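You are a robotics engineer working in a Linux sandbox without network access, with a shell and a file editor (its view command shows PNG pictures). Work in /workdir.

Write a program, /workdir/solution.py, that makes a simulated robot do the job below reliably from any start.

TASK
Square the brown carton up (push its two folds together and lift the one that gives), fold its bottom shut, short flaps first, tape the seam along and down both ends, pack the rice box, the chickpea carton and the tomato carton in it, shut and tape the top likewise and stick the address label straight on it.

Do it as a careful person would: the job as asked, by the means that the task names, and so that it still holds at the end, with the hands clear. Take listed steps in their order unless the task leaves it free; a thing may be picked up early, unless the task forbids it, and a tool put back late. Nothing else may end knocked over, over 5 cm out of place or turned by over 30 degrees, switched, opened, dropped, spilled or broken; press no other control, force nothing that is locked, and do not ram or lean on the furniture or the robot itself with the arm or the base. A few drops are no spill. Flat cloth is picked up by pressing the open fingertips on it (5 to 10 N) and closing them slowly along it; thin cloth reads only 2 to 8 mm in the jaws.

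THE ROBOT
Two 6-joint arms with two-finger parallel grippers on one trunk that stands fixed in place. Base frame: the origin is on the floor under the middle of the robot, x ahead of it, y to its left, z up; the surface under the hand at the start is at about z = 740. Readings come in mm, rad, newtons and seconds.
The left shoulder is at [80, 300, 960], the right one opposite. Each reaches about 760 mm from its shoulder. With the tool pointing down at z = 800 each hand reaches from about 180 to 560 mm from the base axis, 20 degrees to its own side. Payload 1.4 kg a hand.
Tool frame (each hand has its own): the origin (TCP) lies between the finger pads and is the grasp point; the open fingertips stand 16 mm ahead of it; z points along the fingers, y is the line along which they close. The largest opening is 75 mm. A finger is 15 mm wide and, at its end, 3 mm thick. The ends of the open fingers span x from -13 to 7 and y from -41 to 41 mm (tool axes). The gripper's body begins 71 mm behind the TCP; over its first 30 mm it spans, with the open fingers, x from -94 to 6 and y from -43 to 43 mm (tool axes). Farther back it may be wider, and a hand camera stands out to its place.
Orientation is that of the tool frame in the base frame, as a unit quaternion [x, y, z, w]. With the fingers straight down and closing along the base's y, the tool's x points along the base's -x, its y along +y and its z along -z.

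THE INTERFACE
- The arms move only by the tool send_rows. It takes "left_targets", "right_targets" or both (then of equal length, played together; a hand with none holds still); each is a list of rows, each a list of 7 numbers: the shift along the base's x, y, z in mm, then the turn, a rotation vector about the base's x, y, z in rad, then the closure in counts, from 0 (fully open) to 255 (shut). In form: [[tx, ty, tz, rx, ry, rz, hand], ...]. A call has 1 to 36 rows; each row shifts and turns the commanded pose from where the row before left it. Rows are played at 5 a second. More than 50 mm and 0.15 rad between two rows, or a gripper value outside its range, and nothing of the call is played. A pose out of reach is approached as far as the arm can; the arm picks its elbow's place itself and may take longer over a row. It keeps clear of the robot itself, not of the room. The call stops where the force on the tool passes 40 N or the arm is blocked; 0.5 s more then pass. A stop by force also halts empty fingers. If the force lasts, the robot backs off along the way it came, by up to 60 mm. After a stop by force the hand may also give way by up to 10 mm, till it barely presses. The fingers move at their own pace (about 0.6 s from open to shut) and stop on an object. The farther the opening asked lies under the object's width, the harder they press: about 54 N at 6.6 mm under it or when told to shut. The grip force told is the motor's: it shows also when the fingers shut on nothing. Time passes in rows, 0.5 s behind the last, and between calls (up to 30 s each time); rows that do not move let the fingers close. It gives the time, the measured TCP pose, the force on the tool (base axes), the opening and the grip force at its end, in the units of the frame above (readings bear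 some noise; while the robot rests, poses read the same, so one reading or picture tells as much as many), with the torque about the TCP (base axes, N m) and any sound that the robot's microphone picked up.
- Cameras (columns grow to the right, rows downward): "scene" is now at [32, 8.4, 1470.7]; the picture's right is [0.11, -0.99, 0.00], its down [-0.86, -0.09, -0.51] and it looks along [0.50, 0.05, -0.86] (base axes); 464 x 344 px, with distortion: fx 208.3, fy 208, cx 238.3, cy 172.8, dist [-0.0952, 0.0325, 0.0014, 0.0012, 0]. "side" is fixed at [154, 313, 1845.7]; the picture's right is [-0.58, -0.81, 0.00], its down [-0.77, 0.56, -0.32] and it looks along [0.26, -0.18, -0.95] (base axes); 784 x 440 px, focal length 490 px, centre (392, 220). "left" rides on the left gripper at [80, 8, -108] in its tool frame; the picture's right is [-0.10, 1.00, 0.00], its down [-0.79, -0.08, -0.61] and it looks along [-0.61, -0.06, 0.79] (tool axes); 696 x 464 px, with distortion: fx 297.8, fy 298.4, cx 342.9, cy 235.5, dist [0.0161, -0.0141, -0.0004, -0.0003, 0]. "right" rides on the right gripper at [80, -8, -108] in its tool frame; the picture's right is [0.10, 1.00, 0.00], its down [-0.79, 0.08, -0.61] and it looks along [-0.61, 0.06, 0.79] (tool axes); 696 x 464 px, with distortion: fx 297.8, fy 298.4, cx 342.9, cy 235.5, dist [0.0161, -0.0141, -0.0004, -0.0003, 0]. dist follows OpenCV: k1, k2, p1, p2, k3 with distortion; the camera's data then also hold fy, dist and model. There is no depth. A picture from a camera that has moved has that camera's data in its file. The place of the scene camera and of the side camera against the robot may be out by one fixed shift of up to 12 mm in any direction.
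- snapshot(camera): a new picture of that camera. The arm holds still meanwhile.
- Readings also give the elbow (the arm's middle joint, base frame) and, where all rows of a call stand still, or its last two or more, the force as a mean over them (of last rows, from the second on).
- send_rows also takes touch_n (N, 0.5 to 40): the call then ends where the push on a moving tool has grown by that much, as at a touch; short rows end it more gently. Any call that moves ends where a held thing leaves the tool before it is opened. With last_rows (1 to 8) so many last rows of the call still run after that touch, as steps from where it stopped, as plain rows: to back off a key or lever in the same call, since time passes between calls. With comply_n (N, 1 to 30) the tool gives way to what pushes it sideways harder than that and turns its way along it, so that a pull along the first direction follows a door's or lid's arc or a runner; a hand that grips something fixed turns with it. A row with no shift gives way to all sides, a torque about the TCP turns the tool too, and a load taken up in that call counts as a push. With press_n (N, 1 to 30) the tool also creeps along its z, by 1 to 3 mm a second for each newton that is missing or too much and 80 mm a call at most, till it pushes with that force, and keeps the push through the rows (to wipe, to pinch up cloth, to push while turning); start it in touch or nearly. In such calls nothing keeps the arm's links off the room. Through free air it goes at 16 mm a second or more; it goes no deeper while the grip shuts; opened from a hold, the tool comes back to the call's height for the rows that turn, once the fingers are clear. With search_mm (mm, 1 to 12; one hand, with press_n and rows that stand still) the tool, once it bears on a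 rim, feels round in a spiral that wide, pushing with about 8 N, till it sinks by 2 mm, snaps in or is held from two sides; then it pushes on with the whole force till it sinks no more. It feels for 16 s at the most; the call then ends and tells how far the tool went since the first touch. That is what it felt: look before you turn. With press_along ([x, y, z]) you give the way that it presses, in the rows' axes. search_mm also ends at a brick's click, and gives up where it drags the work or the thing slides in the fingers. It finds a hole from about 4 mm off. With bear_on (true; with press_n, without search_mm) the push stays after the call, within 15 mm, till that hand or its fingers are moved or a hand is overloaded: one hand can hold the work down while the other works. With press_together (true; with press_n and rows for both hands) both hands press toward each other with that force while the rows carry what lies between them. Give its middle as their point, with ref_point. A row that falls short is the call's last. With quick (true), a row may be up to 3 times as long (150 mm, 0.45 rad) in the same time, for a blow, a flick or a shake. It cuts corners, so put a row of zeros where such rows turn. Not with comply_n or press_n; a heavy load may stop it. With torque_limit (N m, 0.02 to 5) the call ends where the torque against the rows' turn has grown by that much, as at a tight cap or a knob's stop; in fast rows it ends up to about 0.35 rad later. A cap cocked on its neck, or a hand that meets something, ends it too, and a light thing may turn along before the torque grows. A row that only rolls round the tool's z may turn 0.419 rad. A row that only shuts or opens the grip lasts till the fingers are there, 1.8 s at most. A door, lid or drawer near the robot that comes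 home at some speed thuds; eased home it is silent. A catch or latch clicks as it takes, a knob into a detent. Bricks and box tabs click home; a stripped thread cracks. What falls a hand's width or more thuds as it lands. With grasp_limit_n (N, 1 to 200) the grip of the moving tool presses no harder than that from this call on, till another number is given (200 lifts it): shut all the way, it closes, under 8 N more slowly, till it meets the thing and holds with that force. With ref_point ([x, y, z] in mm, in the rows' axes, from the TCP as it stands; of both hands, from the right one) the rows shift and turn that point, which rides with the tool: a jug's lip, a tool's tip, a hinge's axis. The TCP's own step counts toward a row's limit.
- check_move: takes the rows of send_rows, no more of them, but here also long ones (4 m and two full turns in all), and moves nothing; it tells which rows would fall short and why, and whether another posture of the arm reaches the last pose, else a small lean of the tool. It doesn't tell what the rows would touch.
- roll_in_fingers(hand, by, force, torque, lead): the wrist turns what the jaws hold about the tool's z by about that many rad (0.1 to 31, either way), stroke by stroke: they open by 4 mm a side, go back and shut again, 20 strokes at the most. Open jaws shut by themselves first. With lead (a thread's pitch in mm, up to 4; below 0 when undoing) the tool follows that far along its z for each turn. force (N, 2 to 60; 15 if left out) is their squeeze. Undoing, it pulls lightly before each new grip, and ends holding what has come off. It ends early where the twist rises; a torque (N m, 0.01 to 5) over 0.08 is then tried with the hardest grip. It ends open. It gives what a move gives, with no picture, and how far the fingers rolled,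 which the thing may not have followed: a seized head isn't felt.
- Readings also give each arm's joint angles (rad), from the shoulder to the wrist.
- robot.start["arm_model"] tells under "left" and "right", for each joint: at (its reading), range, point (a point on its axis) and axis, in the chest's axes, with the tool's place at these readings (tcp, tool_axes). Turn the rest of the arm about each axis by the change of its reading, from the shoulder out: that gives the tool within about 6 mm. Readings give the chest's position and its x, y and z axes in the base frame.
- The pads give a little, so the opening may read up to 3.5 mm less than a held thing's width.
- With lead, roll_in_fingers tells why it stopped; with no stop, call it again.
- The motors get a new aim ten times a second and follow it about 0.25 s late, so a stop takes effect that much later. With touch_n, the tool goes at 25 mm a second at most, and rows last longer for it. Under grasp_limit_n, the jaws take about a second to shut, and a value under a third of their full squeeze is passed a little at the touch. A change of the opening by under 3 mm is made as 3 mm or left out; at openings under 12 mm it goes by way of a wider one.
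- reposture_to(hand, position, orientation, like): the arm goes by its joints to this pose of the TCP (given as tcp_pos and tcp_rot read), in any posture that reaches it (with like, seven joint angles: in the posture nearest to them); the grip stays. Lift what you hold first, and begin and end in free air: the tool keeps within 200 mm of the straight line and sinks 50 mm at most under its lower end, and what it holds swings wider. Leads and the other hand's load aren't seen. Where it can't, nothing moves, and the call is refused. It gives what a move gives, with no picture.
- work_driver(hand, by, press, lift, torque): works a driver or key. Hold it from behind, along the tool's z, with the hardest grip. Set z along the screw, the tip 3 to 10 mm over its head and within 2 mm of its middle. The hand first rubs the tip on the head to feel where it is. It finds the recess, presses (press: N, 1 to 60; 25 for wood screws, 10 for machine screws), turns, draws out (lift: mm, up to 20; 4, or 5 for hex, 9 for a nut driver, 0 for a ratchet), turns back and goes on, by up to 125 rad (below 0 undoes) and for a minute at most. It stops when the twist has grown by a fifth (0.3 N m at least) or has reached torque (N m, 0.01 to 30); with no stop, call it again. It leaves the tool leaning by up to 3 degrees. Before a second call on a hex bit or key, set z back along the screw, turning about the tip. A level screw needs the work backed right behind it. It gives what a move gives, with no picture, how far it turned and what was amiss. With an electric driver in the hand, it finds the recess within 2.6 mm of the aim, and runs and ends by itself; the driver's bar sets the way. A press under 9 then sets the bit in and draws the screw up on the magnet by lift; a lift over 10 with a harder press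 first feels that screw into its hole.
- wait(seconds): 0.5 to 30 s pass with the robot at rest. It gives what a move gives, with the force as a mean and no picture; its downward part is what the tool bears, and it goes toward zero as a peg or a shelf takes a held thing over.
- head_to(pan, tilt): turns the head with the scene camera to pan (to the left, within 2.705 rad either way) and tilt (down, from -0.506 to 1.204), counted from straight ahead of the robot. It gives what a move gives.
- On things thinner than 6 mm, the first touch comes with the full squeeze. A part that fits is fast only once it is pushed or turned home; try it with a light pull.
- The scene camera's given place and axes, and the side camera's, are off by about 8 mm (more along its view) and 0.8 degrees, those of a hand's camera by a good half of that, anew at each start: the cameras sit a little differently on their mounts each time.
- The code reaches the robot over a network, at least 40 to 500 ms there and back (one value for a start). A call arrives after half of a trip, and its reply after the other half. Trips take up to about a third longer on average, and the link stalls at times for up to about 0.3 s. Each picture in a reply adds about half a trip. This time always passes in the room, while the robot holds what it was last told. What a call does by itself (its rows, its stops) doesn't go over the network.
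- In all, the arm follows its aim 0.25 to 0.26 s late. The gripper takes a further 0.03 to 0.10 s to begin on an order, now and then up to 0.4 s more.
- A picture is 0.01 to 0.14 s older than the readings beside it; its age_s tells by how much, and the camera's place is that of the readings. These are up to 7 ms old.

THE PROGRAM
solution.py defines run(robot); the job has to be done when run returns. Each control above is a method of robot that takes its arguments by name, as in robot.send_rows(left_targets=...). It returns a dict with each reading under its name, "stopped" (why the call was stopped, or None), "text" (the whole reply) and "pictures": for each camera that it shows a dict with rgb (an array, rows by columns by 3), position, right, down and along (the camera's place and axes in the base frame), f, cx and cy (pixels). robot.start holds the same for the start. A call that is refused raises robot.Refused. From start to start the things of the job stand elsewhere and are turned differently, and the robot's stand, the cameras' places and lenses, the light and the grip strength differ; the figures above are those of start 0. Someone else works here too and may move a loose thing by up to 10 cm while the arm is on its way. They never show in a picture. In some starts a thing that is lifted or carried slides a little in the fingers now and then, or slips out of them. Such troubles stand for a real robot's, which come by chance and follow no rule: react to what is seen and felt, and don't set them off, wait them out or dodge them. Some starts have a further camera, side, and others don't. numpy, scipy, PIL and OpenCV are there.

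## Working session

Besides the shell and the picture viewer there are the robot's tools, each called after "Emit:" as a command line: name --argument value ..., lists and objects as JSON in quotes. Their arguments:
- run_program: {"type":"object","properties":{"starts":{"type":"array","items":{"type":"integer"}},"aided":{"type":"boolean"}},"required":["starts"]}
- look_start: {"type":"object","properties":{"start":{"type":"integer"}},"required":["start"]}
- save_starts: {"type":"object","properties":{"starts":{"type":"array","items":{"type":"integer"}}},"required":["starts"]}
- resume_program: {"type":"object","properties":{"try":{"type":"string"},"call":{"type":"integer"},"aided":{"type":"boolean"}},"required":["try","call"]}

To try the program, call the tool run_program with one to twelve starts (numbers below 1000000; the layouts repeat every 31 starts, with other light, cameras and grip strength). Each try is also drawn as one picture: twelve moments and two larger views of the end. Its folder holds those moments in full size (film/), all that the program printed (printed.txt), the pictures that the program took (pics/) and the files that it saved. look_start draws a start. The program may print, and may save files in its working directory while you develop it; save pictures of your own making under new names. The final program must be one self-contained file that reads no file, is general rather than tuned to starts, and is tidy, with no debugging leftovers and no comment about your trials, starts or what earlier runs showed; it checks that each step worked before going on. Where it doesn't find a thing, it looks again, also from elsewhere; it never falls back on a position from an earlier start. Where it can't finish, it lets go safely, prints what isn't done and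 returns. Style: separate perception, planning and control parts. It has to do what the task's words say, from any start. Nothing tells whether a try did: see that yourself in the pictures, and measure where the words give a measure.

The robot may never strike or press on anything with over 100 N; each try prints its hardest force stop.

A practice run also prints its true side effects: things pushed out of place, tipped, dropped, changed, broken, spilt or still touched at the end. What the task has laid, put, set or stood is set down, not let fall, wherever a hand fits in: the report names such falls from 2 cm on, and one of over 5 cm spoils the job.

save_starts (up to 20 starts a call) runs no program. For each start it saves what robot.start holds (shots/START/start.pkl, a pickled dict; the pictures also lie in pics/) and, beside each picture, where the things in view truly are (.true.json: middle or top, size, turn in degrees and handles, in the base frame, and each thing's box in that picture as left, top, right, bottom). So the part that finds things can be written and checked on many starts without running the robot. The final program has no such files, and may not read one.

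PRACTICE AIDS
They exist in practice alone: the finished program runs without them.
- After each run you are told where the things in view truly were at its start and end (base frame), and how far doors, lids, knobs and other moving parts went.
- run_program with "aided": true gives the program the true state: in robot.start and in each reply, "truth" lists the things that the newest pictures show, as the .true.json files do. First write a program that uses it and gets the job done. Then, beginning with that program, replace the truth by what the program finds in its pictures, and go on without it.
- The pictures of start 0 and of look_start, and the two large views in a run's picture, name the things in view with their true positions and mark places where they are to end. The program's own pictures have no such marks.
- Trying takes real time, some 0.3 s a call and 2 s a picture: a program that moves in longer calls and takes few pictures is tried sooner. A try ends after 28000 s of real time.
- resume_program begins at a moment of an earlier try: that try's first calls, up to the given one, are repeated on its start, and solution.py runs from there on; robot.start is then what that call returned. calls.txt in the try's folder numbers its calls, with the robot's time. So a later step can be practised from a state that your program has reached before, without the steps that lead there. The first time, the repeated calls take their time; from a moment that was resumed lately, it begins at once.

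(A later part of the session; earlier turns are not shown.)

```bash
cd /workdir && cat src/30_job.py | sed -n 1,420p
```

```text
# ---------------------------------------------------------------- control: the steps of the job

class Job:
    """Each step looks first at what is there, so that it can be tried again."""

    def __init__(self, robot):
        self.room = Room()
        self.hands = Hands(robot, self.room)
        self.eyes = Eyes(self.hands, self.room)
        self.holding = {}  # hand: the thing's name, the grasp and where the thing was taken
        self.packing = {}  # the grasp and the pitch of each item that has been on its way into the carton
        self.gun_home = self.workplace = self.turning = None

    def steps(self):
        return [("find the things", self.survey),
                ("make room", self.make_room),
                ("square the carton", self.square),
                ("stand it bottom up", self.stand),
                ("fold the short bottom flaps", self.fold_short),
                ("fold the long bottom flaps", self.fold_long),
                ("tape the bottom", self.tape),
                ("turn the carton over", self.turn_over),
                ("spread the short top flaps", self.spread),
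                *[("pack the " + name, lambda name=name: self.pack(name)) for name in ITEMS],
                ("shut the top", self.shut_top),
                ("tape the top", self.tape),
                ("stick the label on", self.label)]

    def persist(self, step, tries=3):
        """Tries a step again where it fails; a slip counts as half a try."""
        while True:
            try:
                return step()
            except (Failure, self.hands.robot.Refused) as failure:
                print('!!!', repr(failure))  # DEV
                tries -= 0.5 if isinstance(failure, Dropped) else 1
                if tries <= 0:
                    raise
                self.let_go()

    def let_go(self):
        """Puts back what the hands hold, takes them away, and looks for what fell from them."""
        H = self.hands
        for hand in HANDS:
            p, R = H.pose(hand)
            if np.linalg.norm(p - REST[hand][0]) > 30:
                H.go(hand, (p - R[:, 2] * 20 + EZ * 35, R), speed=80)
                H.settle(hand)
        for hand in HANDS:
            if len(H.held[hand]):
                with contextlib.suppress(Dropped):
                    self.put(hand, self.holding[hand][2])
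        self.rest(*HANDS)
        while self.holding:
            name, _, self.room.poses[name] = self.holding.popitem()[1]
            self.eyes.on_table(name)

    def rest(self, *hands):
        for hand in hands:
            if np.linalg.norm(self.hands.pose(hand)[0] - REST[hand][0]) > 30:
                self.hands.settle(hand)
                self.hands.move(hand, REST[hand])

    def survey(self):
        for hand in HANDS:
            if hand not in self.eyes.mounts:
                self.eyes.check_hand(hand)
        self.rest(*HANDS)
        self.eyes.survey()

    # ---- things in one hand

    def reach_for(self, name, planner):
        """Brings the hand over a thing, looking twice on the way. Gives the plan and the tool's pose for the grasp."""
        H, hand = self.hands, HAND_FOR[name]
        H.set_opening(hand, 60 if name == GUN else 75)
        for _ in range(3):
            plan = planner().checked()
            H.move(hand, raised(compose(self.room.poses[name], plan.grasp), 75))
            seen = self.eyes.close_up(hand, name)
            if seen is not None:
                H.go(hand, raised(compose(seen, plan.grasp), 48), speed=120, rest=1)
                H.settle(hand)
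                seen = self.eyes.close_up(hand, name)
            if seen is not None:
                return plan, compose(seen, plan.grasp)
            self.rest(hand)
            self.eyes.find(name)
        raise Failure("the %s is not under the hand" % name)

    def pick(self, name, planner):
        """Takes a thing by the grasp of a plan, which is made anew if the thing is not where it was. Gives the plan."""
        H, room, hand = self.hands, self.room, HAND_FOR[name]
        plan, tool = self.reach_for(name, planner)
        reached = H.go(hand, raised(tool, 35), tool, speed=80, rest=1)
        width = H.grip(hand, 0, rest=4, grasp_limit_n=200 if name == GUN else 35) if reached else 0
        if name in ITEMS and abs(width + 1 - room.sizes[name][2]) < 5:
            room.lay_on_side(name)
        elif abs(width + 1 - 2 * room.parts(name)[0].half[1]) < 7:
            if name == GUN and self.gun_home is None:
                self.gun_home = room.poses[GUN]
            self.holding[hand] = name, plan.grasp, room.poses.pop(name)
            p, R = inverse(plan.grasp)
            H.load(hand, room.spheres(name, (p, R)), [(EZ * GUN_WEIGHT, p + R @ GUN_MASS_CENTRE) if name == GUN else (EZ * 2.5, p)])
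            H.go(hand, raised(tool, 70), speed=120)
            return plan
        H.grip(hand, 75)
        H.go(hand, raised(tool, 75))
        raise Failure("the %s is not in the fingers as it should be" % name)

    def set_down(self, hand, tool, opening):
        """Lowers what the hand holds till it rests, and opens."""
        H = self.hands
        H.go(hand, raised(tool, 12), speed=120, rest=1)
        H.settle(hand)
        H.go(hand, raised(tool, -22), touch_n=4)
        print('   rests', H.pose(hand)[0][2] - tool[0][2])  # DEV
        H.load(hand)
        H.set_opening(hand, opening)
        H.go(hand, H.pose(hand), rest=3)
        del self.holding[hand]

    def put(self, hand, place):
        H, (name, grasp, _) = self.hands, self.holding[hand]
        tool = compose(place, grasp)
        H.move(hand, raised(tool, 65))
        self.set_down(hand, tool, 60 if name == GUN else 75)
        self.room.poses[name] = place
        H.go(hand, raised(tool, 75), speed=150)
        H.settle(hand)

    def relocate(self, name, planner):
        self.put(HAND_FOR[name], self.pick(name, planner).place)
        self.rest(HAND_FOR[name])
        self.eyes.find(name)

    def clear_away(self, name, keep_clear):
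        room = self.room
        if clearance(keep_clear, [part.moved(room.poses[name]) for part in room.parts(name)]) < 12:
            self.relocate(name, lambda: parking(room, name, working_grasps(room, name), keep_clear, for_now=True))

    def make_room(self):
        room = self.room
        self.workplace = fittest((Workplace(room, *place) for place in Workplace.PLACES), 0.5).checked()
        print('   workplace', np.append(self.workplace.flat.centre[:2], self.workplace.flat.psi))  # DEV
        keep_clear = self.workplace.keep_clear
        self.clear_away(CHICKPEA, keep_clear)
        self.clear_away(RICE, keep_clear)
        try:
            for_gun = parking(room, GUN, [TAPING_GRASP], keep_clear).place
        except Failure:
            for_gun = parking(room.imagined(room.carton, TOMATO), GUN, [TAPING_GRASP], keep_clear, for_now=True).place
        self.clear_away(TOMATO, np.vstack([keep_clear, room.spheres(GUN, for_gun) + vec(0, 0, 0, 20)]))
        self.clear_away(GUN, keep_clear)

    def draw_near(self, name, wanted):
        """Slides a thing that lies out of a grasp's reach towards the arm."""
        H, hand = self.hands, HAND_FOR[name]
        plan = Fetching(self.room, name, wanted).checked()
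        H.set_opening(hand, 0)
        H.move(hand, raised(plan.path[0], 50))
        level = self.touch_down(hand, plan.path[0])
        H.go(hand, pressed(raised(plan.path[0], level), plan.PUSH), speed=40, rest=1)
        H.go(hand, *[raised(pose, level) + ([(plan.pull, TIP)],) for pose in plan.path], speed=50, rest=1)
        p, R = H.pose(hand)
        H.go(hand, (p + EZ * 10, plan.path[-1][1]), (p + EZ * 70, plan.path[-1][1]), speed=120)
        self.rest(hand)
        self.eyes.find(name)

    def ready(self, name, wanted):
        """Looks for a thing and, if none of the wanted grasps can take it there, brings it where one can."""
        room = self.room
        self.eyes.find(name)
        for _ in range(4):
            if best_fitness(room, name, room.poses[name], wanted) > 0.15:
                return
            try:
                parking(room, name, wanted, Workplace.ZONE, for_now=True)
            except Failure:
                self.draw_near(name, wanted)
            else:
                self.relocate(name, lambda: parking(room, name, wanted, Workplace.ZONE, for_now=True))
        raise Failure("the %s cannot be taken" % name)

    def return_gun(self):
        room = self.room
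        if self.gun_home is None:
            return
        for shift in range(0, 200, 20):
            place = room.carton.but(xy=room.carton.centre + EY * shift, psi=90 if shift else room.carton.psi)
            if clearance(room.spheres(GUN, self.gun_home), place.parts()) > 35:
                break
        self.bring(place)
        self.rest(*HANDS)
        self.ready(GUN, [g for g in grasps_of(room, GUN) if grasp_fitness(room, GUN, self.gun_home, g) > 0.1] or grasps_of(room, GUN))
        self.relocate(GUN, lambda: Moving(room, GUN, self.gun_home))
        if np.linalg.norm(room.poses[GUN][0] - self.gun_home[0]) > 30:
            raise Failure("the tape gun is not back in its place")

    # ---- the carton

    def confirm(self, *states):
        """Finds the carton, with the arms out of the way if need be; it has to be in the first of these states."""
        if self.eyes.find_carton(*states) != 0:
            self.rest(*HANDS)
            found = self.eyes.find_carton(*states)
            if found != 0:
                raise Failure("the carton is not to be seen" if found is None else "the carton has not followed")

    def approach(self, planner):
        """Takes the hands to where a plan for the carton begins; plans anew if the carton is not where it was."""
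        H = self.hands
        for tried in range(3):
            plan = planner().checked()
            for hand, path in plan.paths.items():
                H.set_opening(hand, plan.opening)
                H.move(hand, path[0])
            if tried == 2 or not self.eyes.carton_moved():
                return plan
            self.rest(*HANDS)
            self.confirm()

    def touch_down(self, hand, pose):
        """Brings a fingertip down on what lies at that pose; gives how much higher its readings are there."""
        H = self.hands
        H.go(hand, raised(pose, 20), speed=120, rest=1)
        H.settle(hand)
        H.go(hand, raised(pose, -22), touch_n=4)
        return H.pose(hand)[0][2] - pose[0][2]

    def drag(self, goal):
        H = self.hands
        paths = self.approach(lambda: Dragging(self.room, goal)).paths
        level = {h: self.touch_down(h, paths[h][1]) for h in HANDS}
        print('   level', level)  # DEV
        H.play({h: [pressed(raised(pose, level[h]), 6) for pose in paths[h][1:-1]] for h in HANDS}, speed=60, rest=1)
        H.play({h: paths[h][-1:] for h in HANDS}, speed=120)
        H.settle(*HANDS)
        self.confirm(between(self.room.carton, goal, 0.8))

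    def square(self):
        H, room = self.hands, self.room
        if not room.carton.flat:
            return
        self.confirm()
        for _ in range(3):
            if room.carton.distance(self.workplace.flat) > 25:
                self.drag(self.workplace.flat)
        plan = self.approach(lambda: Squaring(room))
        left = plan.carton.left
        H.set_opening("right", 4)
        level = self.touch_down("left", plan.outside("left"))
        H.bear("left", raised(plan.outside("left"), level), 3)
        level = self.touch_down("right", plan.outside("right"))
        H.go("right", raised(plan.outside("right"), level + 2.5))
        H.shift("right", left * (2 * plan.OUTSIDE + 30), touch_n=4)
        drift = {h: H.tip(h) - plan.fold(h, 0) - left * SIDE[h] * 3 for h in HANDS}
        print('   drift', drift, level, 'span', H.span())  # DEV

        def squeeze(*steps, **options):
            H.play({h: [plan.squeezing(h, drift[h], *step) for step in steps] for h in HANDS}, **options)
            print('   span %.1f of %.1f' % (H.span(), plan.span(steps[-1][0])))  # DEV
            if steps[-1][0] < 30 and H.span() < plan.span(steps[-1][0]) - 18:
                raise Failure("a fingertip slipped over its fold")

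        for steps in (((0, 0), (0, 5)), ((2, 8), (6, 11)), ((12, 15), (18, 19))):
            squeeze(*steps, speed=15, rest=1)
        squeeze((20, 6), (30, 5), (45, 5), speed=70)
        squeeze((60, 4), (75, 4), (90, 4), speed=70)
        H.go("right", plan.bending(drift["right"], 90, 7), speed=30)
        p, R = H.pose("left")
        H.go("left", (p + EZ * 8, R), (p + left * 40 + EZ * 60, R), speed=120)
        opened = room.carton = plan.carton.but(flat=False, xy=plan.carton.centre + left * (drift["left"] @ left))
        self.rest("left")
        H.go("right", *[plan.bending(drift["right"], *step) for step in ((100, 7), (110, 6), (120, 5), (plan.BEYOND, 4))],
             speed=60, rest=2)
        H.go("right", *[plan.bending(drift["right"], *step) for step in ((120, 4), (110, 4), (100, 3), (97, 0, 15))], speed=60)
        H.shift("right", EZ * 30 - left * 60, speed=100)
        H.settle("right")
        self.confirm(opened, plan.carton)

    def transfer(self, planner):
        """Clamps the carton between the hands and takes it to the plan's goal."""
        H, plan = self.hands, self.approach(planner)
        (start, end), before = plan.ends, self.room.carton
        H.play(plan.paths, speed=60)
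        tumbling = plan.goal.tip != before.tip
        if H.carry([start, raised(start, 5)] + plan.way + [raised(end, k) for k in (4, 0, -2, -4)], plan.force):
            H.play({h: [plan.at(h, raised(end, -4), 6), plan.at(h, end, plan.OUTSIDE + 12)] for h in HANDS}, speed=40)
            H.settle(*HANDS)
            self.confirm(plan.goal, *plan.goal.other_ways_up() * tumbling)
            return
        line, middle = unit(H.tip("left") - H.tip("right")) * vec(1, 1, 0), (H.tip("left") + H.tip("right")) / 2
        H.play({h: [(H.pose(h)[0] + line * SIDE[h] * 75, H.pose(h)[1])] for h in HANDS}, speed=120, rest=3)
        H.settle(*HANDS)
        states = [c.but(xy=middle, psi=heading(line)) for c in [before] + before.other_ways_up() * tumbling]
        self.eyes.find_carton(*states)
        self.rest(*HANDS)
        self.eyes.find_carton(*states)
        raise Dropped("the carton has left the hands")

    def bring(self, goal):
        for _ in range(2):
            if self.room.carton.distance(goal) > 22:
                self.transfer(lambda: Carrying(self.room, goal))

    def bring_for(self, planner, places, enough):
        """Leaves the carton where it is if a plan fits there, or else brings it to the first place where one does."""
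        room = self.room
        cartons = [room.carton] + [room.carton.but(xy=xy, psi=psi) for xy, psi in places if xy[0] > room.edge + 65]
        self.bring(fittest((planner(room.imagined(carton)) for carton in cartons), enough).carton)

    def tumble(self, planner, start, goal):
        """Gives the carton a quarter turn, from where it is if that is about the start and the hands can do it there."""
        room = self.room
        if room.carton.distance(start) > 70 or planner(room.imagined(room.carton, GUN, *ITEMS), goal).fit < 0.15:
            self.bring(start)
        if planner(room, goal).fit < 0.15:
            keep_clear = np.vstack([Workplace.ZONE, planner(room.imagined(room.carton, GUN, *ITEMS), goal).spheres()])
            for name in (*ITEMS, GUN):
                self.clear_away(name, keep_clear)
        self.transfer(lambda: planner(room, goal))

    def stand(self):
        room, place = self.room, self.workplace
        if room.carton.tip == 0:
            self.tumble(Standing, place.side, place.standing)
        for _ in range(2):
            if abs(room.carton.skew) > 7:
                if Standing(room, place.standing).fit < 0.1:
                    self.bring(place.standing)
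                self.transfer(lambda: Standing(room, place.standing))

    def turn_over(self):
        room = self.room
        if room.carton.tip == 90:
            self.turning = fittest((Turning(room, xy) for xy in Turning.PLACES), 0.55).checked()
            self.tumble(Carrying, self.turning.first, self.turning.side)
        if room.carton.tip != 270:
            self.tumble(Carrying, self.turning.side.but(tip=room.carton.tip), self.turning.upright)

    # ---- flaps

    def arrived(self, hand, pose, what):
        if self.hands.pose(hand)[0][2] > pose[0][2] + 20:
            raise Failure("a %s flap did not go down" % what)

    def fold_short(self):
        H, room = self.hands, self.room
        paths = self.approach(lambda: Creasing(room, np.linspace(-22, 152, 11))).paths
        H.play(paths, speed=80)
        for hand in HANDS:
            self.arrived(hand, paths[hand][-1], "short")
            H.go(hand, *short_flap_path(hand, room.carton, Creasing.HOME), speed=60, rest=1)
            self.eyes.peek()  # DEV
            H.go(hand, paths[hand][-1], speed=80)
        H.play({h: paths[h][-2:3:-2] + [raised(paths[h][2], 50)] for h in HANDS}, speed=120)
        H.settle(*HANDS)
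        self.confirm(room.carton.but(short=Carton.CREASED))

    def fold_long(self):
        room = self.room
        if max(room.carton.long) == 0:
            self.bring_for(Closing, Taping.PLACES, 0.6)
        self.rest(*HANDS)
        for away in (-1, 1):
            if room.carton.long[away > 0] == 0:
                self.bend(away)
            if room.carton.long[away > 0] < Carton.FOLDED:
                plan = self.approach(lambda: Folding(room, away))
                self.hands.go("left", plan.paths["left"][1], *plan.arc, speed=70)
                self.crease(plan)

    def bend(self, away):
        H, plan = self.hands, self.approach(lambda: Bending(self.room, away))
        H.go("left", plan.at(0), speed=60, rest=1)
        width = H.grip("left", 0, rest=4, grasp_limit_n=200)
        self.eyes.peek()  # DEV
        if width > 8:
            H.grip("left", plan.opening)
            H.go("left", plan.at(0, 55), speed=80)
            raise Failure("a long flap is not between the fingers")
        H.go("left", *[plan.at(angle) for angle in plan.ANGLES], speed=50, rest=2)
        self.eyes.peek()  # DEV
        H.go("left", plan.at(58), plan.at(Carton.BENT), speed=60)
        H.grip("left", 36)
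        H.go("left", plan.at(Carton.BENT, 55), speed=80)
        H.settle("left")
        self.rest("left")
        self.confirm(plan.carton.with_long_flap(away, Carton.BENT), plan.carton)

    def crease(self, plan):
        """Presses a long flap home and lets it go."""
        H, pose = self.hands, plan.arc[-1][:2]
        H.bear("left", pose, 10)
        self.eyes.peek()  # DEV
        self.arrived("left", pose, "long")
        if H.pose("left")[0][2] < pose[0][2] - 22:
            raise Failure("a long flap is not under the fingertips")
        H.go("left", pose, raised(pose, 75), speed=120)
        H.settle("left")
        self.rest(*HANDS)
        self.confirm(plan.carton.with_long_flap(plan.away, Carton.FOLDED))

    def spread(self):
        H, room = self.hands, self.room
        if room.carton.short == 0:
            self.bring_for(Filling, Filling.PLACES, 0.6)
        paths = self.approach(lambda: Spreading(room)).paths
        H.play(paths, speed=90, rest=1)
        H.play({h: [raised(paths[h][-2], 20), raised(paths[h][-3], 70)] for h in HANDS}, speed=120)
        H.settle(*HANDS)
        before, room.carton = room.carton, room.carton.but(short=Carton.SPREAD)
        self.rest(*HANDS)
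        self.confirm(room.carton, before)

    def shut_top(self):
        if self.room.carton.long[0] == 0:
```

```bash
cd /workdir && sed -n 420,710p src/30_job.py; cat src/40_run.py
```

```text
        if self.room.carton.long[0] == 0:
            self.fold_over_items()
        self.fold_long()

    def fold_over_items(self):
        """The items leave room to crease the left short flap only; the right one is held till a long flap covers it."""
        H, room = self.hands, self.room
        paths = self.approach(lambda: Creasing(room, np.linspace(-65, 85, 9), 28)).paths
        c = room.carton
        hold, deep = short_flap_path("right", c, [97], 28)[0], short_flap_path("left", c, (100, 118, 135, 152) + Creasing.HOME)
        plan = Folding(room.imagined(c.but(short=Carton.CREASED)), -1, 0, -25, hold).checked()
        H.play(paths, speed=90)
        H.go("right", hold, speed=50)
        H.bear("right", hold, 15)
        self.arrived("right", hold, "short")
        H.go("left", *deep, speed=70, rest=2)
        self.eyes.peek()  # DEV
        H.go("left", *deep[::-1], raised(short_flap_path("left", c, [60])[0], 70), speed=120)
        H.settle("left")
        room.carton = plan.carton
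        H.move("left", plan.paths["left"][0])
        H.go("left", plan.paths["left"][1], speed=70)
        H.play({"left": plan.arc[:4], "right": plan.against(H.goal["right"], 15)[:4]}, speed=70)
        self.eyes.peek()  # DEV
        H.go("right", hold, (hold[0] - hold[1][:, 2] * 140, hold[1]), speed=140)
        H.settle("right")
        H.go("left", *plan.arc[4:], speed=70)
        self.crease(plan)

    # ---- packing

    def pack(self, name):
        H, room, hand = self.hands, self.room, HAND_FOR[name]
        if name in self.packing and not self.eyes.on_table(name) and self.packed(name):
            return
        self.ready(name, working_grasps(room, name))
        self.confirm()
        self.packing[name] = self.pick(name, lambda: Packing(room, name)).choice
        way = Packing.way(room, name, *self.packing[name])
        H.move(hand, way[0])
        if self.eyes.carton_moved():
            raise Failure("the carton is no longer where it was")
        H.go(hand, *way[1:-1], speed=110)
        self.set_down(hand, way[-1], H.opening(hand) + 8)
        H.go(hand, *way[-2:0:-1], speed=120)
        H.settle(hand)
        if not self.packed(name):
            raise Failure("the %s is not in the carton" % name)

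    def packed(self, name):
        """Looks into the carton for an item."""
        hand, c = HAND_FOR[name], self.room.carton
        self.hands.move(hand, Packing.way(self.room, name, *self.packing[name])[1])
        share = self.eyes.share(hand, COLOUR_OF[name], c.inside().corners())
        print('   share', name, round(share, 3))  # DEV
        self.rest(hand)
        if share > 0.02:
            self.room.poses.pop(name, None)
        return share > 0.02

    # ---- tape and label

    def tape(self):
        H, room = self.hands, self.room
        self.bring_for(Taping, Taping.PLACES, 0.5)
        self.rest(*HANDS)
        self.ready(GUN, [TAPING_GRASP])
        self.confirm()
        self.pick(GUN, lambda: Taking(room, GUN, TAPING_GRASP))
        strip = Strip(H, self.eyes, Taping(room).checked())
        strip.run()
        self.put("right", self.holding["right"][2])
        self.rest("right")
        self.eyes.find(GUN)
        self.confirm(room.carton, room.carton.untaped())
        if self.eyes.taped_share() < 0.9:
            raise Failure("the tape does not cover the seam")

    def take_label(self, plan):
        H = self.hands
        H.set_opening("left", 26)
        H.move("left", plan.taking(self.room.poses[FEEDER], 60, 30))
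        label = self.eyes.close_up("left", FEEDER)
        if label is None:
            raise Failure("the label is not before the hand")
        H.go("left", plan.taking(label, 35), speed=80, rest=1)
        H.settle("left")
        label = self.eyes.close_up("left", FEEDER) or label
        for back in (0, 5, 9):
            H.go("left", plan.taking(label, back), speed=50, rest=1)
            if H.grip("left", 0, grasp_limit_n=20) < 2:
                break
            H.grip("left", 26)
        H.go("left", plan.taking(label, back, 25), speed=30)
        H.go("left", plan.taking(label, back, 90), speed=60)
        if self.eyes.share("left", "white", FEEDER_PARTS[1].moved(label).corners()) > 0.5:
            H.grip("left", 26)
            raise Failure("the label has not come off")

    def label(self):
        H, room = self.hands, self.room
        self.confirm()
        if self.eyes.find_label() is not None:
            return
        self.eyes.find(FEEDER)
        plan = Labelling(room).checked()
        self.take_label(plan)
        H.move("left", plan.laying(100))
        H.go("left", plan.laying(70, -13), speed=60, rest=1)
        H.settle("left")
        H.picture("scene")  # DEV
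        H.go("left", *[plan.laying(z, -13 * min(z / 48, 1) ** 2) for z in (60, 45, 30, 15, 6)], speed=40)
        H.picture("scene")  # DEV
        H.set_opening("right", 0)
        H.move("right", raised(plan.pressing(-35, 0), 40))
        level = self.touch_down("right", plan.pressing(-35, 0))
        H.go("right", pressed(raised(plan.pressing(-35, 0), level), 5), speed=40)
        H.grip("left", 14)
        H.go("left", plan.laying(8, 30), speed=20)
        H.go("left", plan.laying(40, 80), speed=80)
        self.rest("left")
        H.picture("scene")  # DEV
        for spot in ((-42, 22), (-42, -22), (0, -22), (0, 22), (42, 22), (42, -22)):
            H.shift("right", EZ * 22, speed=100)
            H.go("right", raised(plan.pressing(*spot), level + 12), speed=100)
            H.go("right", raised(plan.pressing(*spot), level - 12), touch_n=4)
            H.goal["right"] = H.pose("right")
        H.shift("right", EZ * 50, speed=100)
        self.rest("right")
        self.confirm()
        if self.eyes.find_label() is None:
            raise Failure("the label is not on the carton")


class Strip:
    """Lays one strip of tape with the gun that the right hand holds."""
    RIGHT_WALL, TOP, LEFT_WALL = (7.0, 0), (0, 9.0), (-7.0, 0)  # the roller's push to the left and down

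    def __init__(self, hands, eyes, plan):
        self.hands, self.eyes, self.plan = hands, eyes, plan
        self.begun = False

    def run(self):
        H = self.hands
        self.begin()
        try:
            self.first_half()
            self.second_half()
        except Failure:
            H.settle("right")
            H.go("right", self.plan.off(H.pose("right")), speed=120)
            raise
        self.cut()

    def roll(self, *steps, **options):
        self.hands.go("right", *[self.plan.at(*step) for step in steps], **options)
        roller(self, self.plan)  # DEV
        if self.begun and "snap" in self.hands.heard():
            raise Failure("the tape has parted")

    def steady(self, step):
        """Brings the free roller to a place, against the pull of the tape."""
        self.roll(step, speed=40, rest=1)
        self.hands.settle("right")
        self.roll(step, speed=40, rest=1)

    def miss(self, along, height):
        return self.plan.roller(self.hands.pose("right")) - vec(along, 0, height)

    def correct(self, axis, along, height):
        """Corrects the roller's readings on one axis by the place where it is known to touch; gives by how much."""
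        miss = self.miss(along, height)
        self.plan.offset[axis] += miss[axis]
        if abs(self.plan.offset[axis] - self.plan.USUAL_OFFSET[axis]) > 33 or np.linalg.norm(miss) > 42:
            raise Failure("the roller is not on the carton")
        return abs(miss[axis])

    def feel(self, axis, step):
        """Pushes the roller against the carton till it stays where it is expected."""
        for _ in range(3):
            self.roll(step, speed=30, rest=1)
            if self.correct(axis, *step[:2]) < 8:
                return
        raise Failure("the carton gives way to the roller")

    def line_up(self):
        """Corrects the roller's readings by where it is seen."""
        plan = self.plan
        roller = plan.roller(self.hands.pose("right"))
        seen = self.eyes.find_roller(plan.carton, plan.carton.point(*roller + EZ * plan.carton.rim))
        if seen is not None:
            plan.offset[:2] += roller[:2] - seen

    def begin(self):
        """Finds the roller's height on the table, holds the long flaps down and sets the roller in line with the seam."""
        H, plan = self.hands, self.plan
        H.move("right", plan.beside(60))
        H.go("right", plan.beside(18), speed=80, rest=1)
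        H.settle("right")
        H.go("right", plan.beside(-35), touch_n=4)
        plan.offset[2] += plan.roller(H.pose("right"))[2] - plan.roller(plan.beside(0))[2]
        roller(self, self.plan)  # DEV
        self.line_up()
        H.go("right", plan.beside(30), plan.at(-plan.WALL - 45, 10, plan.FIRST_NOSE), speed=100, rest=1)
        H.settle("right")
        H.set_opening("left", 75)
        H.move("left", plan.on_seam(80, 56))
        H.go("left", plan.on_seam(48, 47), *[pressed(plan.on_seam(z, tilt), force) for z, tilt, force in
                                             ((25, 42, 4), (2, 40, 10))], speed=50)
        H.bear("left", plan.on_seam(0, 40), 16)
        self.roll((-plan.WALL - 22, 0, plan.FIRST_NOSE), speed=80, rest=1)
        self.line_up()

    def lay(self, start, end, speed):
        """Rolls on to the end. If the tape is not heard to run, the roller is set on anew at the start, and harder."""
        back = unit(vec(*start[3])) * (-10, 10)
        for harder in (1.0, 1.3):
            if harder > 1:
                print('   NO RIP')  # DEV
                self.roll(*[(*np.add(step[:2], back), step[2]) for step in (end, start)], start[:3], speed=40)
                self.roll((*start[:3], np.multiply(start[3], harder)), speed=30, rest=1)
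            self.roll((*end[:3], np.multiply(end[3], harder)), speed=speed, rest=1)
            if "rip" in self.hands.heard().rpartition("snap")[2]:
                self.begun = True
                return
        raise Failure("the tape does not run")

    def first_half(self):
        H, plan, r = self.hands, self.plan, ROLLER_RADIUS
        wall, tail, nose, corner = -plan.WALL, -plan.TAIL, plan.FIRST_NOSE, -Carton.END + 16
        self.roll((wall - 22, 0, nose), (wall - 22, tail, nose), speed=80, rest=1)
        self.roll((wall + 6, tail, nose), speed=30)
        self.feel(0, (wall, tail, nose, self.RIGHT_WALL))
        self.lay((wall, tail, nose, self.RIGHT_WALL), (wall, -12, nose, self.RIGHT_WALL), 22)
        self.roll((wall, -6, nose, (4, 0)), (wall, -2, nose, (1, 0)), speed=30)
        for height in (r + 12, r + 24):
            self.roll((wall - 2, height, nose), (corner + 5, height - 2, nose), speed=40, rest=1)
            if self.miss(corner, height)[0] > -9:
                break
        self.roll((corner + 5, r - 4, nose), speed=30, rest=1)
        self.feel(2, (corner, r, nose, self.TOP))
        self.line_up()
        self.lay((corner, r, nose, self.TOP), self.stop(0), 40)
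        self.eyes.peek()  # DEV
        H.go("left", plan.on_seam(5, 40), plan.on_seam(60, 50), speed=100)
        H.settle("left")
        H.room.carton = plan.carton.taped()
        H.move("left", REST["left"])

    def stop(self, k):
        along, nose = self.plan.stops[k]
        return along, ROLLER_RADIUS, nose, self.TOP

    def second_half(self):
        H, plan, r = self.hands, self.plan, ROLLER_RADIUS
        end, wall, level = Carton.END, plan.WALL, plan.level
        self.roll(self.stop(1), speed=60)
        for k in range(1, len(plan.stops)):
            if k > 1:
                self.lay(self.stop(k - 1), self.stop(k), 50)
            self.feel(2, self.stop(k))
            self.line_up()
        H.set_opening("left", 0)
        H.move("left", raised(plan.hold, 35))
        H.go("left", plan.hold, pressed(plan.hold, 18), speed=50, rest=1)
        self.roll((end - 6, r, level, self.TOP), speed=30)
        self.roll((end - 4, r, level, (0, 1)), (wall + 10, r + 2, level), speed=40)
        top, bottom = (wall, -22, level - 6, self.LEFT_WALL), (wall, -plan.TAIL, level - 16, self.LEFT_WALL)
        self.steady((wall + 12, *top[1:3]))
        H.play({"left": [plan.hold + ([(plan.carton.left * 4 - EZ * 18, TIP)],)], "right": [plan.at(wall - 3, *top[1:3])]}, speed=30)
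        self.feel(0, top)
        self.eyes.peek()  # DEV
        self.lay(top, bottom, 22)
        self.roll((wall, -plan.TAIL - np.clip(self.miss(wall, -plan.TAIL)[2], 0, 20), *bottom[2:]), speed=22)
        self.eyes.peek()  # DEV
        H.play({"left": [pressed(plan.hold, 18)], "right": [plan.at(wall + 10, *bottom[1:3])]}, speed=40)
        H.go("left", plan.hold, raised(plan.hold, 35), speed=100)
        H.settle("left")
        H.move("left", REST["left"])

    def cut(self):
        """Drawn away from the wall, the tape parts at the blade."""
        wall, tail = self.plan.WALL, self.plan.TAIL
        self.hands.go("right", *[self.plan.at(*step) for step in (
            (wall + 20, -tail, 50), (wall + 60, 20 - tail, 35), (wall + 60, 70, 20))], speed=120)
        print('   cut:', self.hands.heard())  # DEV
        self.hands.settle("right")


def run(robot):
    job = Job(robot)
    steps = job.steps()
    for k, (_, step) in enumerate(steps):
        try:
            job.persist(step)
        except Exception as failure:
            print("Not done: %s (%s)." % ("; ".join(name for name, _ in steps[k:]), failure))
            break
    for what, step in (("clear the hands", job.let_go), ("put the tape gun back", job.return_gun)):
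        try:
            job.persist(step)
        except Exception as failure:
            print("Not done: %s (%s)." % (what, failure))
```

```bash
cd /workdir && cat src/20_control.py src/10_shapes.py
```

```text
# ---------------------------------------------------------------- control

class Hands:
    """Plays paths on both arms. A waypoint is a pose, with a list of (force, tool point) if the tool is to push."""

    def __init__(self, robot, room):
        self.robot, self.room = robot, room
        self.read = robot.start
        self.aim = {h: self.pose(h) for h in HANDS}
        self.goal = dict(self.aim)
        self.closure = {h: 0 for h in HANDS}
        self.weight = {h: [] for h in HANDS}
        self.held = {h: NOTHING for h in HANDS}

    def load(self, hand, spheres=NOTHING, weight=()):
        """Tells what a hand holds: its spheres and its (force, point) in the tool frame."""
        self.held[hand], self.weight[hand] = spheres, list(weight)

    def pose(self, hand):
        return (np.array(self.read[hand + "_tcp_pos"], float),
                Rot.from_quat(self.read[hand + "_tcp_rot"]).as_matrix())

    def tip(self, hand):
        return compose(self.pose(hand), (TIP, np.eye(3)))[0]

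    def span(self):
        return np.linalg.norm(self.tip("left") - self.tip("right"))

    def force(self, hand):  # DEV
        return np.array(self.read[hand + "_ft_force"], float)  # DEV

    def opening(self, hand):
        return float(self.read[hand + "_opening"])

    def heard(self):
        """The sounds of the last call."""
        return " ".join(line[6:] for line in self.read["text"].splitlines() if line.startswith("heard"))

    def set_opening(self, hand, mm):
        """The opening that the next rows of this hand ask for."""
        self.closure[hand] = int(np.clip(round(255 * (1 - mm / 75.0)), 0, 255))

    def command(self, hand, waypoint):
        return ARM[hand].pushing(*waypoint[:2], self.weight[hand] + (waypoint[2] if len(waypoint) > 2 else []))

    def rows(self, paths, speed, spin):
        """Rows for each hand; the hands pass their waypoints together."""
        rows = {h: [] for h in paths}
        at = {h: self.aim[h] for h in paths}
        for k in range(max(len(p) for p in paths.values())):
            steps = {}
            for h, path in paths.items():
                p, R = self.command(h, path[min(k, len(path) - 1)])
                steps[h] = np.concatenate([p - at[h][0], rotvec(R @ at[h][1].T)])
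                at[h] = p, R
            n = max(max(np.linalg.norm(s[:3]) / min(speed / 5, 48), np.linalg.norm(s[3:]) / min(spin / 5, 0.145))
                    for s in steps.values())
            n = max(1, int(np.ceil(n - 1e-6)))
            for h, s in steps.items():
                rows[h] += [s / n] * n
        return rows

    def send(self, rows, **options):
        """One call of the robot. True if all rows were played."""
        self.read = self.robot.send_rows(**options, **{
            h + "_targets": [[float(x) for x in row] + [self.closure[h]] for row in r] for h, r in rows.items()})
        ended = bool(self.read["stopped"]) or "out of reach" in self.read["text"]
        for h, r in rows.items():
            if ended or "press_n" in options:
                self.aim[h] = self.goal[h] = self.pose(h)
            else:
                for row in r:
                    self.aim[h] = self.aim[h][0] + row[:3], Rot.from_rotvec(row[3:]).as_matrix() @ self.aim[h][1]
        self.trace(rows)  # DEV
        for h in HANDS:
            if len(self.held[h]) and (self.opening(h) < 12 or "left the tool" in self.read["text"]):
                self.load(h)
                raise Dropped("the %s hand lost what it held" % h)
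        return not ended

    def play(self, paths, speed=200.0, spin=0.7, rest=0, **options):
        """Moves the hands through their waypoints. True if they went all the way."""
        rows = {h: r + [np.zeros(6)] * rest for h, r in self.rows(paths, speed, spin).items()}
        self.goal.update({h: path[-1][:2] for h, path in paths.items()})
        return all(self.send({h: r[first:first + 36] for h, r in rows.items()}, **options)
                   for first in range(0, len(next(iter(rows.values()))), 36))

    def carry(self, poses, force):
        """Both hands press on what is between them and take it through these poses, one to a row.
        False if they come closer on the way: then it has left them."""
        spans = []
        for part in [poses[:1] * 8] + [poses[k:k + 5] for k in range(0, len(poses) - 1, 4)]:
            rows = [np.concatenate([b[0] - a[0], rotvec(b[1] @ a[1].T)]) for a, b in zip(part, part[1:])]
            middle = part[0][0] - self.pose("right")[0]
            through = self.send({h: rows for h in HANDS}, press_n=force, press_together=True, ref_point=middle.tolist())
            spans.append(self.span())
            self.tilt(part)  # DEV
            if not through or spans[-1] < max(spans[-3:]) - 9:
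                print('   SLIP', np.array(spans))  # DEV
                return False
        print('   spans', np.array(spans).round().astype(int))  # DEV
        return True

    def go(self, hand, *waypoints, **options):
        return self.play({hand: list(waypoints)}, **options)

    def shift(self, hand, d, **options):
        return self.go(hand, (self.goal[hand][0] + d, self.goal[hand][1]), **options)

    def bear(self, hand, pose, force):
        """Presses the fingertips down on what lies at about that pose, whatever its height."""
        for _ in range(2):
            self.go(hand, pressed(pose, force), speed=60, rest=1)
            pose = raised(pose, self.tip(hand)[2] - (pose[0] + pose[1] @ TIP)[2])

    def grip(self, hand, mm, rest=3, **options):
        """Opens or shuts the fingers where they are; gives the opening."""
        self.set_opening(hand, mm)
        self.send({hand: [np.zeros(6)] * (rest + 1)}, **options)
        return self.opening(hand)

    def settle(self, *hands):
        """In free air: lets the next rows make up what the tool lies off its goal."""
        for h in hands:
            self.aim[h] = self.command(h, self.pose(h))

    def trim(self, hand, normal):
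        """In touch: lets the next rows make up what the tool lies off its goal, but for the way along the normal."""
        (p, R), (aim_p, aim_R), (goal_p, goal_R) = self.pose(hand), self.aim[hand], self.goal[hand]
        off = p - goal_p
        self.aim[hand] = aim_p + off - normal * (off @ normal), R @ goal_R.T @ aim_R

    def spheres(self, hand):
        return spheres_at(hand, [self.pose(hand)], self.opening(hand), self.held[hand])[0]

    def move(self, hand, pose, *without):
        """Takes a hand to a pose on a path that is clear of the room, but for the named things."""
        other = HANDS[hand == "left"]
        opening = max(self.opening(hand), 75 * (1 - self.closure[hand] / 255))
        for _ in range(2):
            q = route(hand, ARM[hand].joints(self.pose(hand)), ARM[hand].joints(pose), opening, self.held[hand],
                      self.room.boxes(*without), self.spheres(other))
            if q is None:
                raise Failure("no free way for the %s hand" % hand)
            through = self.play({hand: thinned(list(zip(*ARM[hand].place(q[:-1]))) + [pose])}, speed=240.0)
            self.settle(hand)
            if through or np.linalg.norm(self.pose(hand)[0] - pose[0]) < 12:
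                self.goal[hand] = pose
                return
        raise Failure("the %s hand was held up on its way" % hand)

    def picture(self, camera):
        reply = self.robot.snapshot(camera=camera)
        self.seen(camera, reply)  # DEV
        return reply["pictures"][camera]


def thinned(poses):
    """Leaves out poses that are less than a row apart."""
    kept = [poses[0]]
    for pose, after in zip(poses[1:], poses[2:]):
        if np.linalg.norm(after[0] - kept[-1][0]) > 46 or np.linalg.norm(rotvec(after[1] @ kept[-1][1].T)) > 0.135:
            kept.append(pose)
    return kept + poses[1:][-1:]


# ---------------------------------------------------------------- planning: shapes and clearance

class Box:
    """An oriented box; axes is a rotation matrix or a heading in degrees."""

    def __init__(self, centre, size, axes=0.0):
        self.centre, self.half = np.array(centre, float), np.array(size, float) / 2
        self.axes = turn(EZ, axes) if np.isscalar(axes) else axes

    @property
    def pose(self):
        return self.centre, self.axes

    def distance(self, points):
        d = np.abs((points - self.centre) @ self.axes) - self.half
        return np.linalg.norm(np.maximum(d, 0), axis=-1) + np.minimum(d.max(-1), 0)

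    def corners(self):
        return self.centre + (np.array(list(itertools.product((-1, 1), repeat=3))) * self.half) @ self.axes.T

    def moved(self, pose):
        """This box, given in the frame of a pose, in the base frame."""
        return Box(pose[0] + pose[1] @ self.centre, 2 * self.half, pose[1] @ self.axes)

    def spheres(self):
        """Rows of centre and radius that fill the box."""
        r = np.clip(self.half.min(), 10, 22)
        spans = [np.linspace(-max(h - r, 0), max(h - r, 0), int(np.ceil(h / r))) for h in self.half]
        centres = self.centre + np.array(list(itertools.product(*spans))) @ self.axes.T
        return np.column_stack([centres, np.full(len(centres), r * 1.1)])


def compose(pose, local):
    return pose[0] + pose[1] @ local[0], pose[1] @ local[1]


def inverse(pose):
    return -pose[1].T @ pose[0], pose[1].T


def raised(pose, height):
    return pose[0] + EZ * height, pose[1]


def tool_at(R, point, local=TIP):
    """The tool pose that puts a point of the tool frame at a point of the base frame."""
    return np.asarray(point, float) - R @ np.asarray(local, float), R


def heading(direction):
    return np.degrees(np.arctan2(direction[1], direction[0]))


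# Spheres (x, y, z, radius) in the tool frame; a finger's y counts outward from its pad.
FINGER = np.array([[1, 1.5, 14, 2], [-7, 2, 8, 2.5], [1, 4, 2, 5], [-15, 3, -3, 4], [-2, 7, -12, 8],
                   [-22, 6, -14, 7], [-5, 11, -28, 11], [-26, 11, -30, 11], [-46, 9, -33, 10], [-66, 9, -43, 10],
                   [-84, 9, -47, 9], [-6, 13, -45, 12], [-30, 13, -46, 12], [-55, 13, -48, 11]], float)
PALM = np.array([[x, y, -65, 13] for x in (-7, -32, -56, -81) for y in (-30, 0, 30)]
                + [[-44, 0, z, 29] for z in (-95, -120, -145, -166)] + [[-80, 0, -88, 17]]
                + [[x, 0, -116, 9] for x in (0, 20, 40, 60)] + [[85, 0, -113, 19]], float)
NOTHING = np.zeros((0, 4))
ARM = {h: ArmModel(h) for h in HANDS}


def arm_spheres(hand, q, opening, held=NOTHING):
    """Spheres that fill a hand, what it holds, its wrist and forearm, at joint angles (any leading shape)."""
    p, R, elbow, j4, wrist = ARM[hand].links(q)
    outer = FINGER + vec(0, opening / 2, 0, 0)
    local = np.vstack([outer, outer * vec(1, -1, 1, 1), PALM, held])
    across = np.cross(EZ, wrist - ARM[hand].base)
    back = np.cross((wrist - j4) / 74, across / np.linalg.norm(across, axis=-1, keepdims=True))
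    links = [wrist + 45 * back, wrist + 68 * back, (wrist + j4) / 2 + 35 * back] + \
            [j4 + (elbow - j4) * k for k in np.linspace(0, 1, 6)]
    centres = np.concatenate([p[..., None, :] + local[:, :3] @ np.swapaxes(R, -1, -2), np.stack(links, -2)], -2)
    radii = np.concatenate([local[:, 3], [33, 33, 30, 42, 42, 42, 42, 45, 48]])
    return np.concatenate([centres, np.broadcast_to(radii[:, None], centres.shape[:-1] + (1,))], -1)


def spheres_at(hand, poses, opening, held=NOTHING):
    return arm_spheres(hand, [ARM[hand].joints(pose) for pose in poses], opening, held)


def whole_arm(hand, spheres):
    """The spheres of a hand and its forearm with those of the upper arm."""
    return np.vstack([spheres, np.linspace(spheres[-1], np.append(ARM[hand].base, 45), 6)[1:]])


def reach(hand, poses):
    """The least joint margin over these poses."""
    return min(ARM[hand].margin(*pose[:2]) for pose in poses)


def clearance(spheres, boxes):
    return min([np.min(b.distance(spheres[..., :3]) - spheres[..., 3]) for b in boxes] + [1e3])


def gap_between(one, other):
    """Least gap between two sets of spheres, for each leading index."""
    d = np.linalg.norm(one[..., :, None, :3] - other[..., None, :, :3], axis=-1)
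    return np.min(d - one[..., :, None, 3] - other[..., None, :, 3], axis=(-1, -2))


def route(hand, start, end, opening, held, boxes, other, room=40.0):
    """Joint angles from start to end that keep clear of the boxes and of the other arm's spheres."""
    def gaps(q):
        s = arm_spheres(hand, q, opening, held)
        return np.stack([np.min(b.distance(s[..., :3]) - s[..., 3], -1) for b in boxes] + [gap_between(s, other)], -1)

    def line(a, b):
        return np.linspace(a, b, int(np.abs(b - a).max() / 0.07) + 2)

    limits, ends = ARM[hand].RANGE, np.array([start, end])
    at_ends = gaps(ends) - 2

    def free(q):
        away = np.abs(q[:, None] - ends).max(-1)[..., None] * 60
        return np.all(gaps(q) >= np.minimum(room, np.min(at_ends + away, 1)), -1)

    if free(line(start, end)).all():
        return line(start, end)[1:]
    rng = np.random.default_rng(0)
    around = start + (end - start) * rng.choice([0, 0.5, 1], (420, 1))
    nodes = around + rng.normal(size=(420, 6)) * vec(0.6, 0.6, 0.6, 1, 0.7, 0.7) * rng.uniform(0.1, 1, (420, 1))
    nodes = np.clip(nodes, limits[:, 0] + 0.12, limits[:, 1] - 0.12)
    nodes = np.vstack([ends, nodes[free(nodes)]])
    cost = np.linalg.norm((nodes[:, None] - nodes) * vec(1, 1, 1, 0.6, 0.5, 0.3), axis=-1) ** 1.2 + 0.15
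    passed = set()
    for _ in range(600):
        before, path = dijkstra(cost, indices=1, return_predecessors=True)[1], [0]
        if before[0] < 0:
            break
        while path[-1] != 1:
            path.append(before[path[-1]])
        for edge in zip(path, path[1:]):
            if edge not in passed and not free(line(nodes[edge[0]], nodes[edge[1]])).all():
                cost[edge] = cost[edge[::-1]] = 0
                break
            passed.add(edge)
        else:
            return np.vstack([line(nodes[i], nodes[j])[1:] for i, j in zip(path, path[1:])])
    return route(hand, start, end, opening, held, boxes, other, room - 15) if room > 20 else None
```

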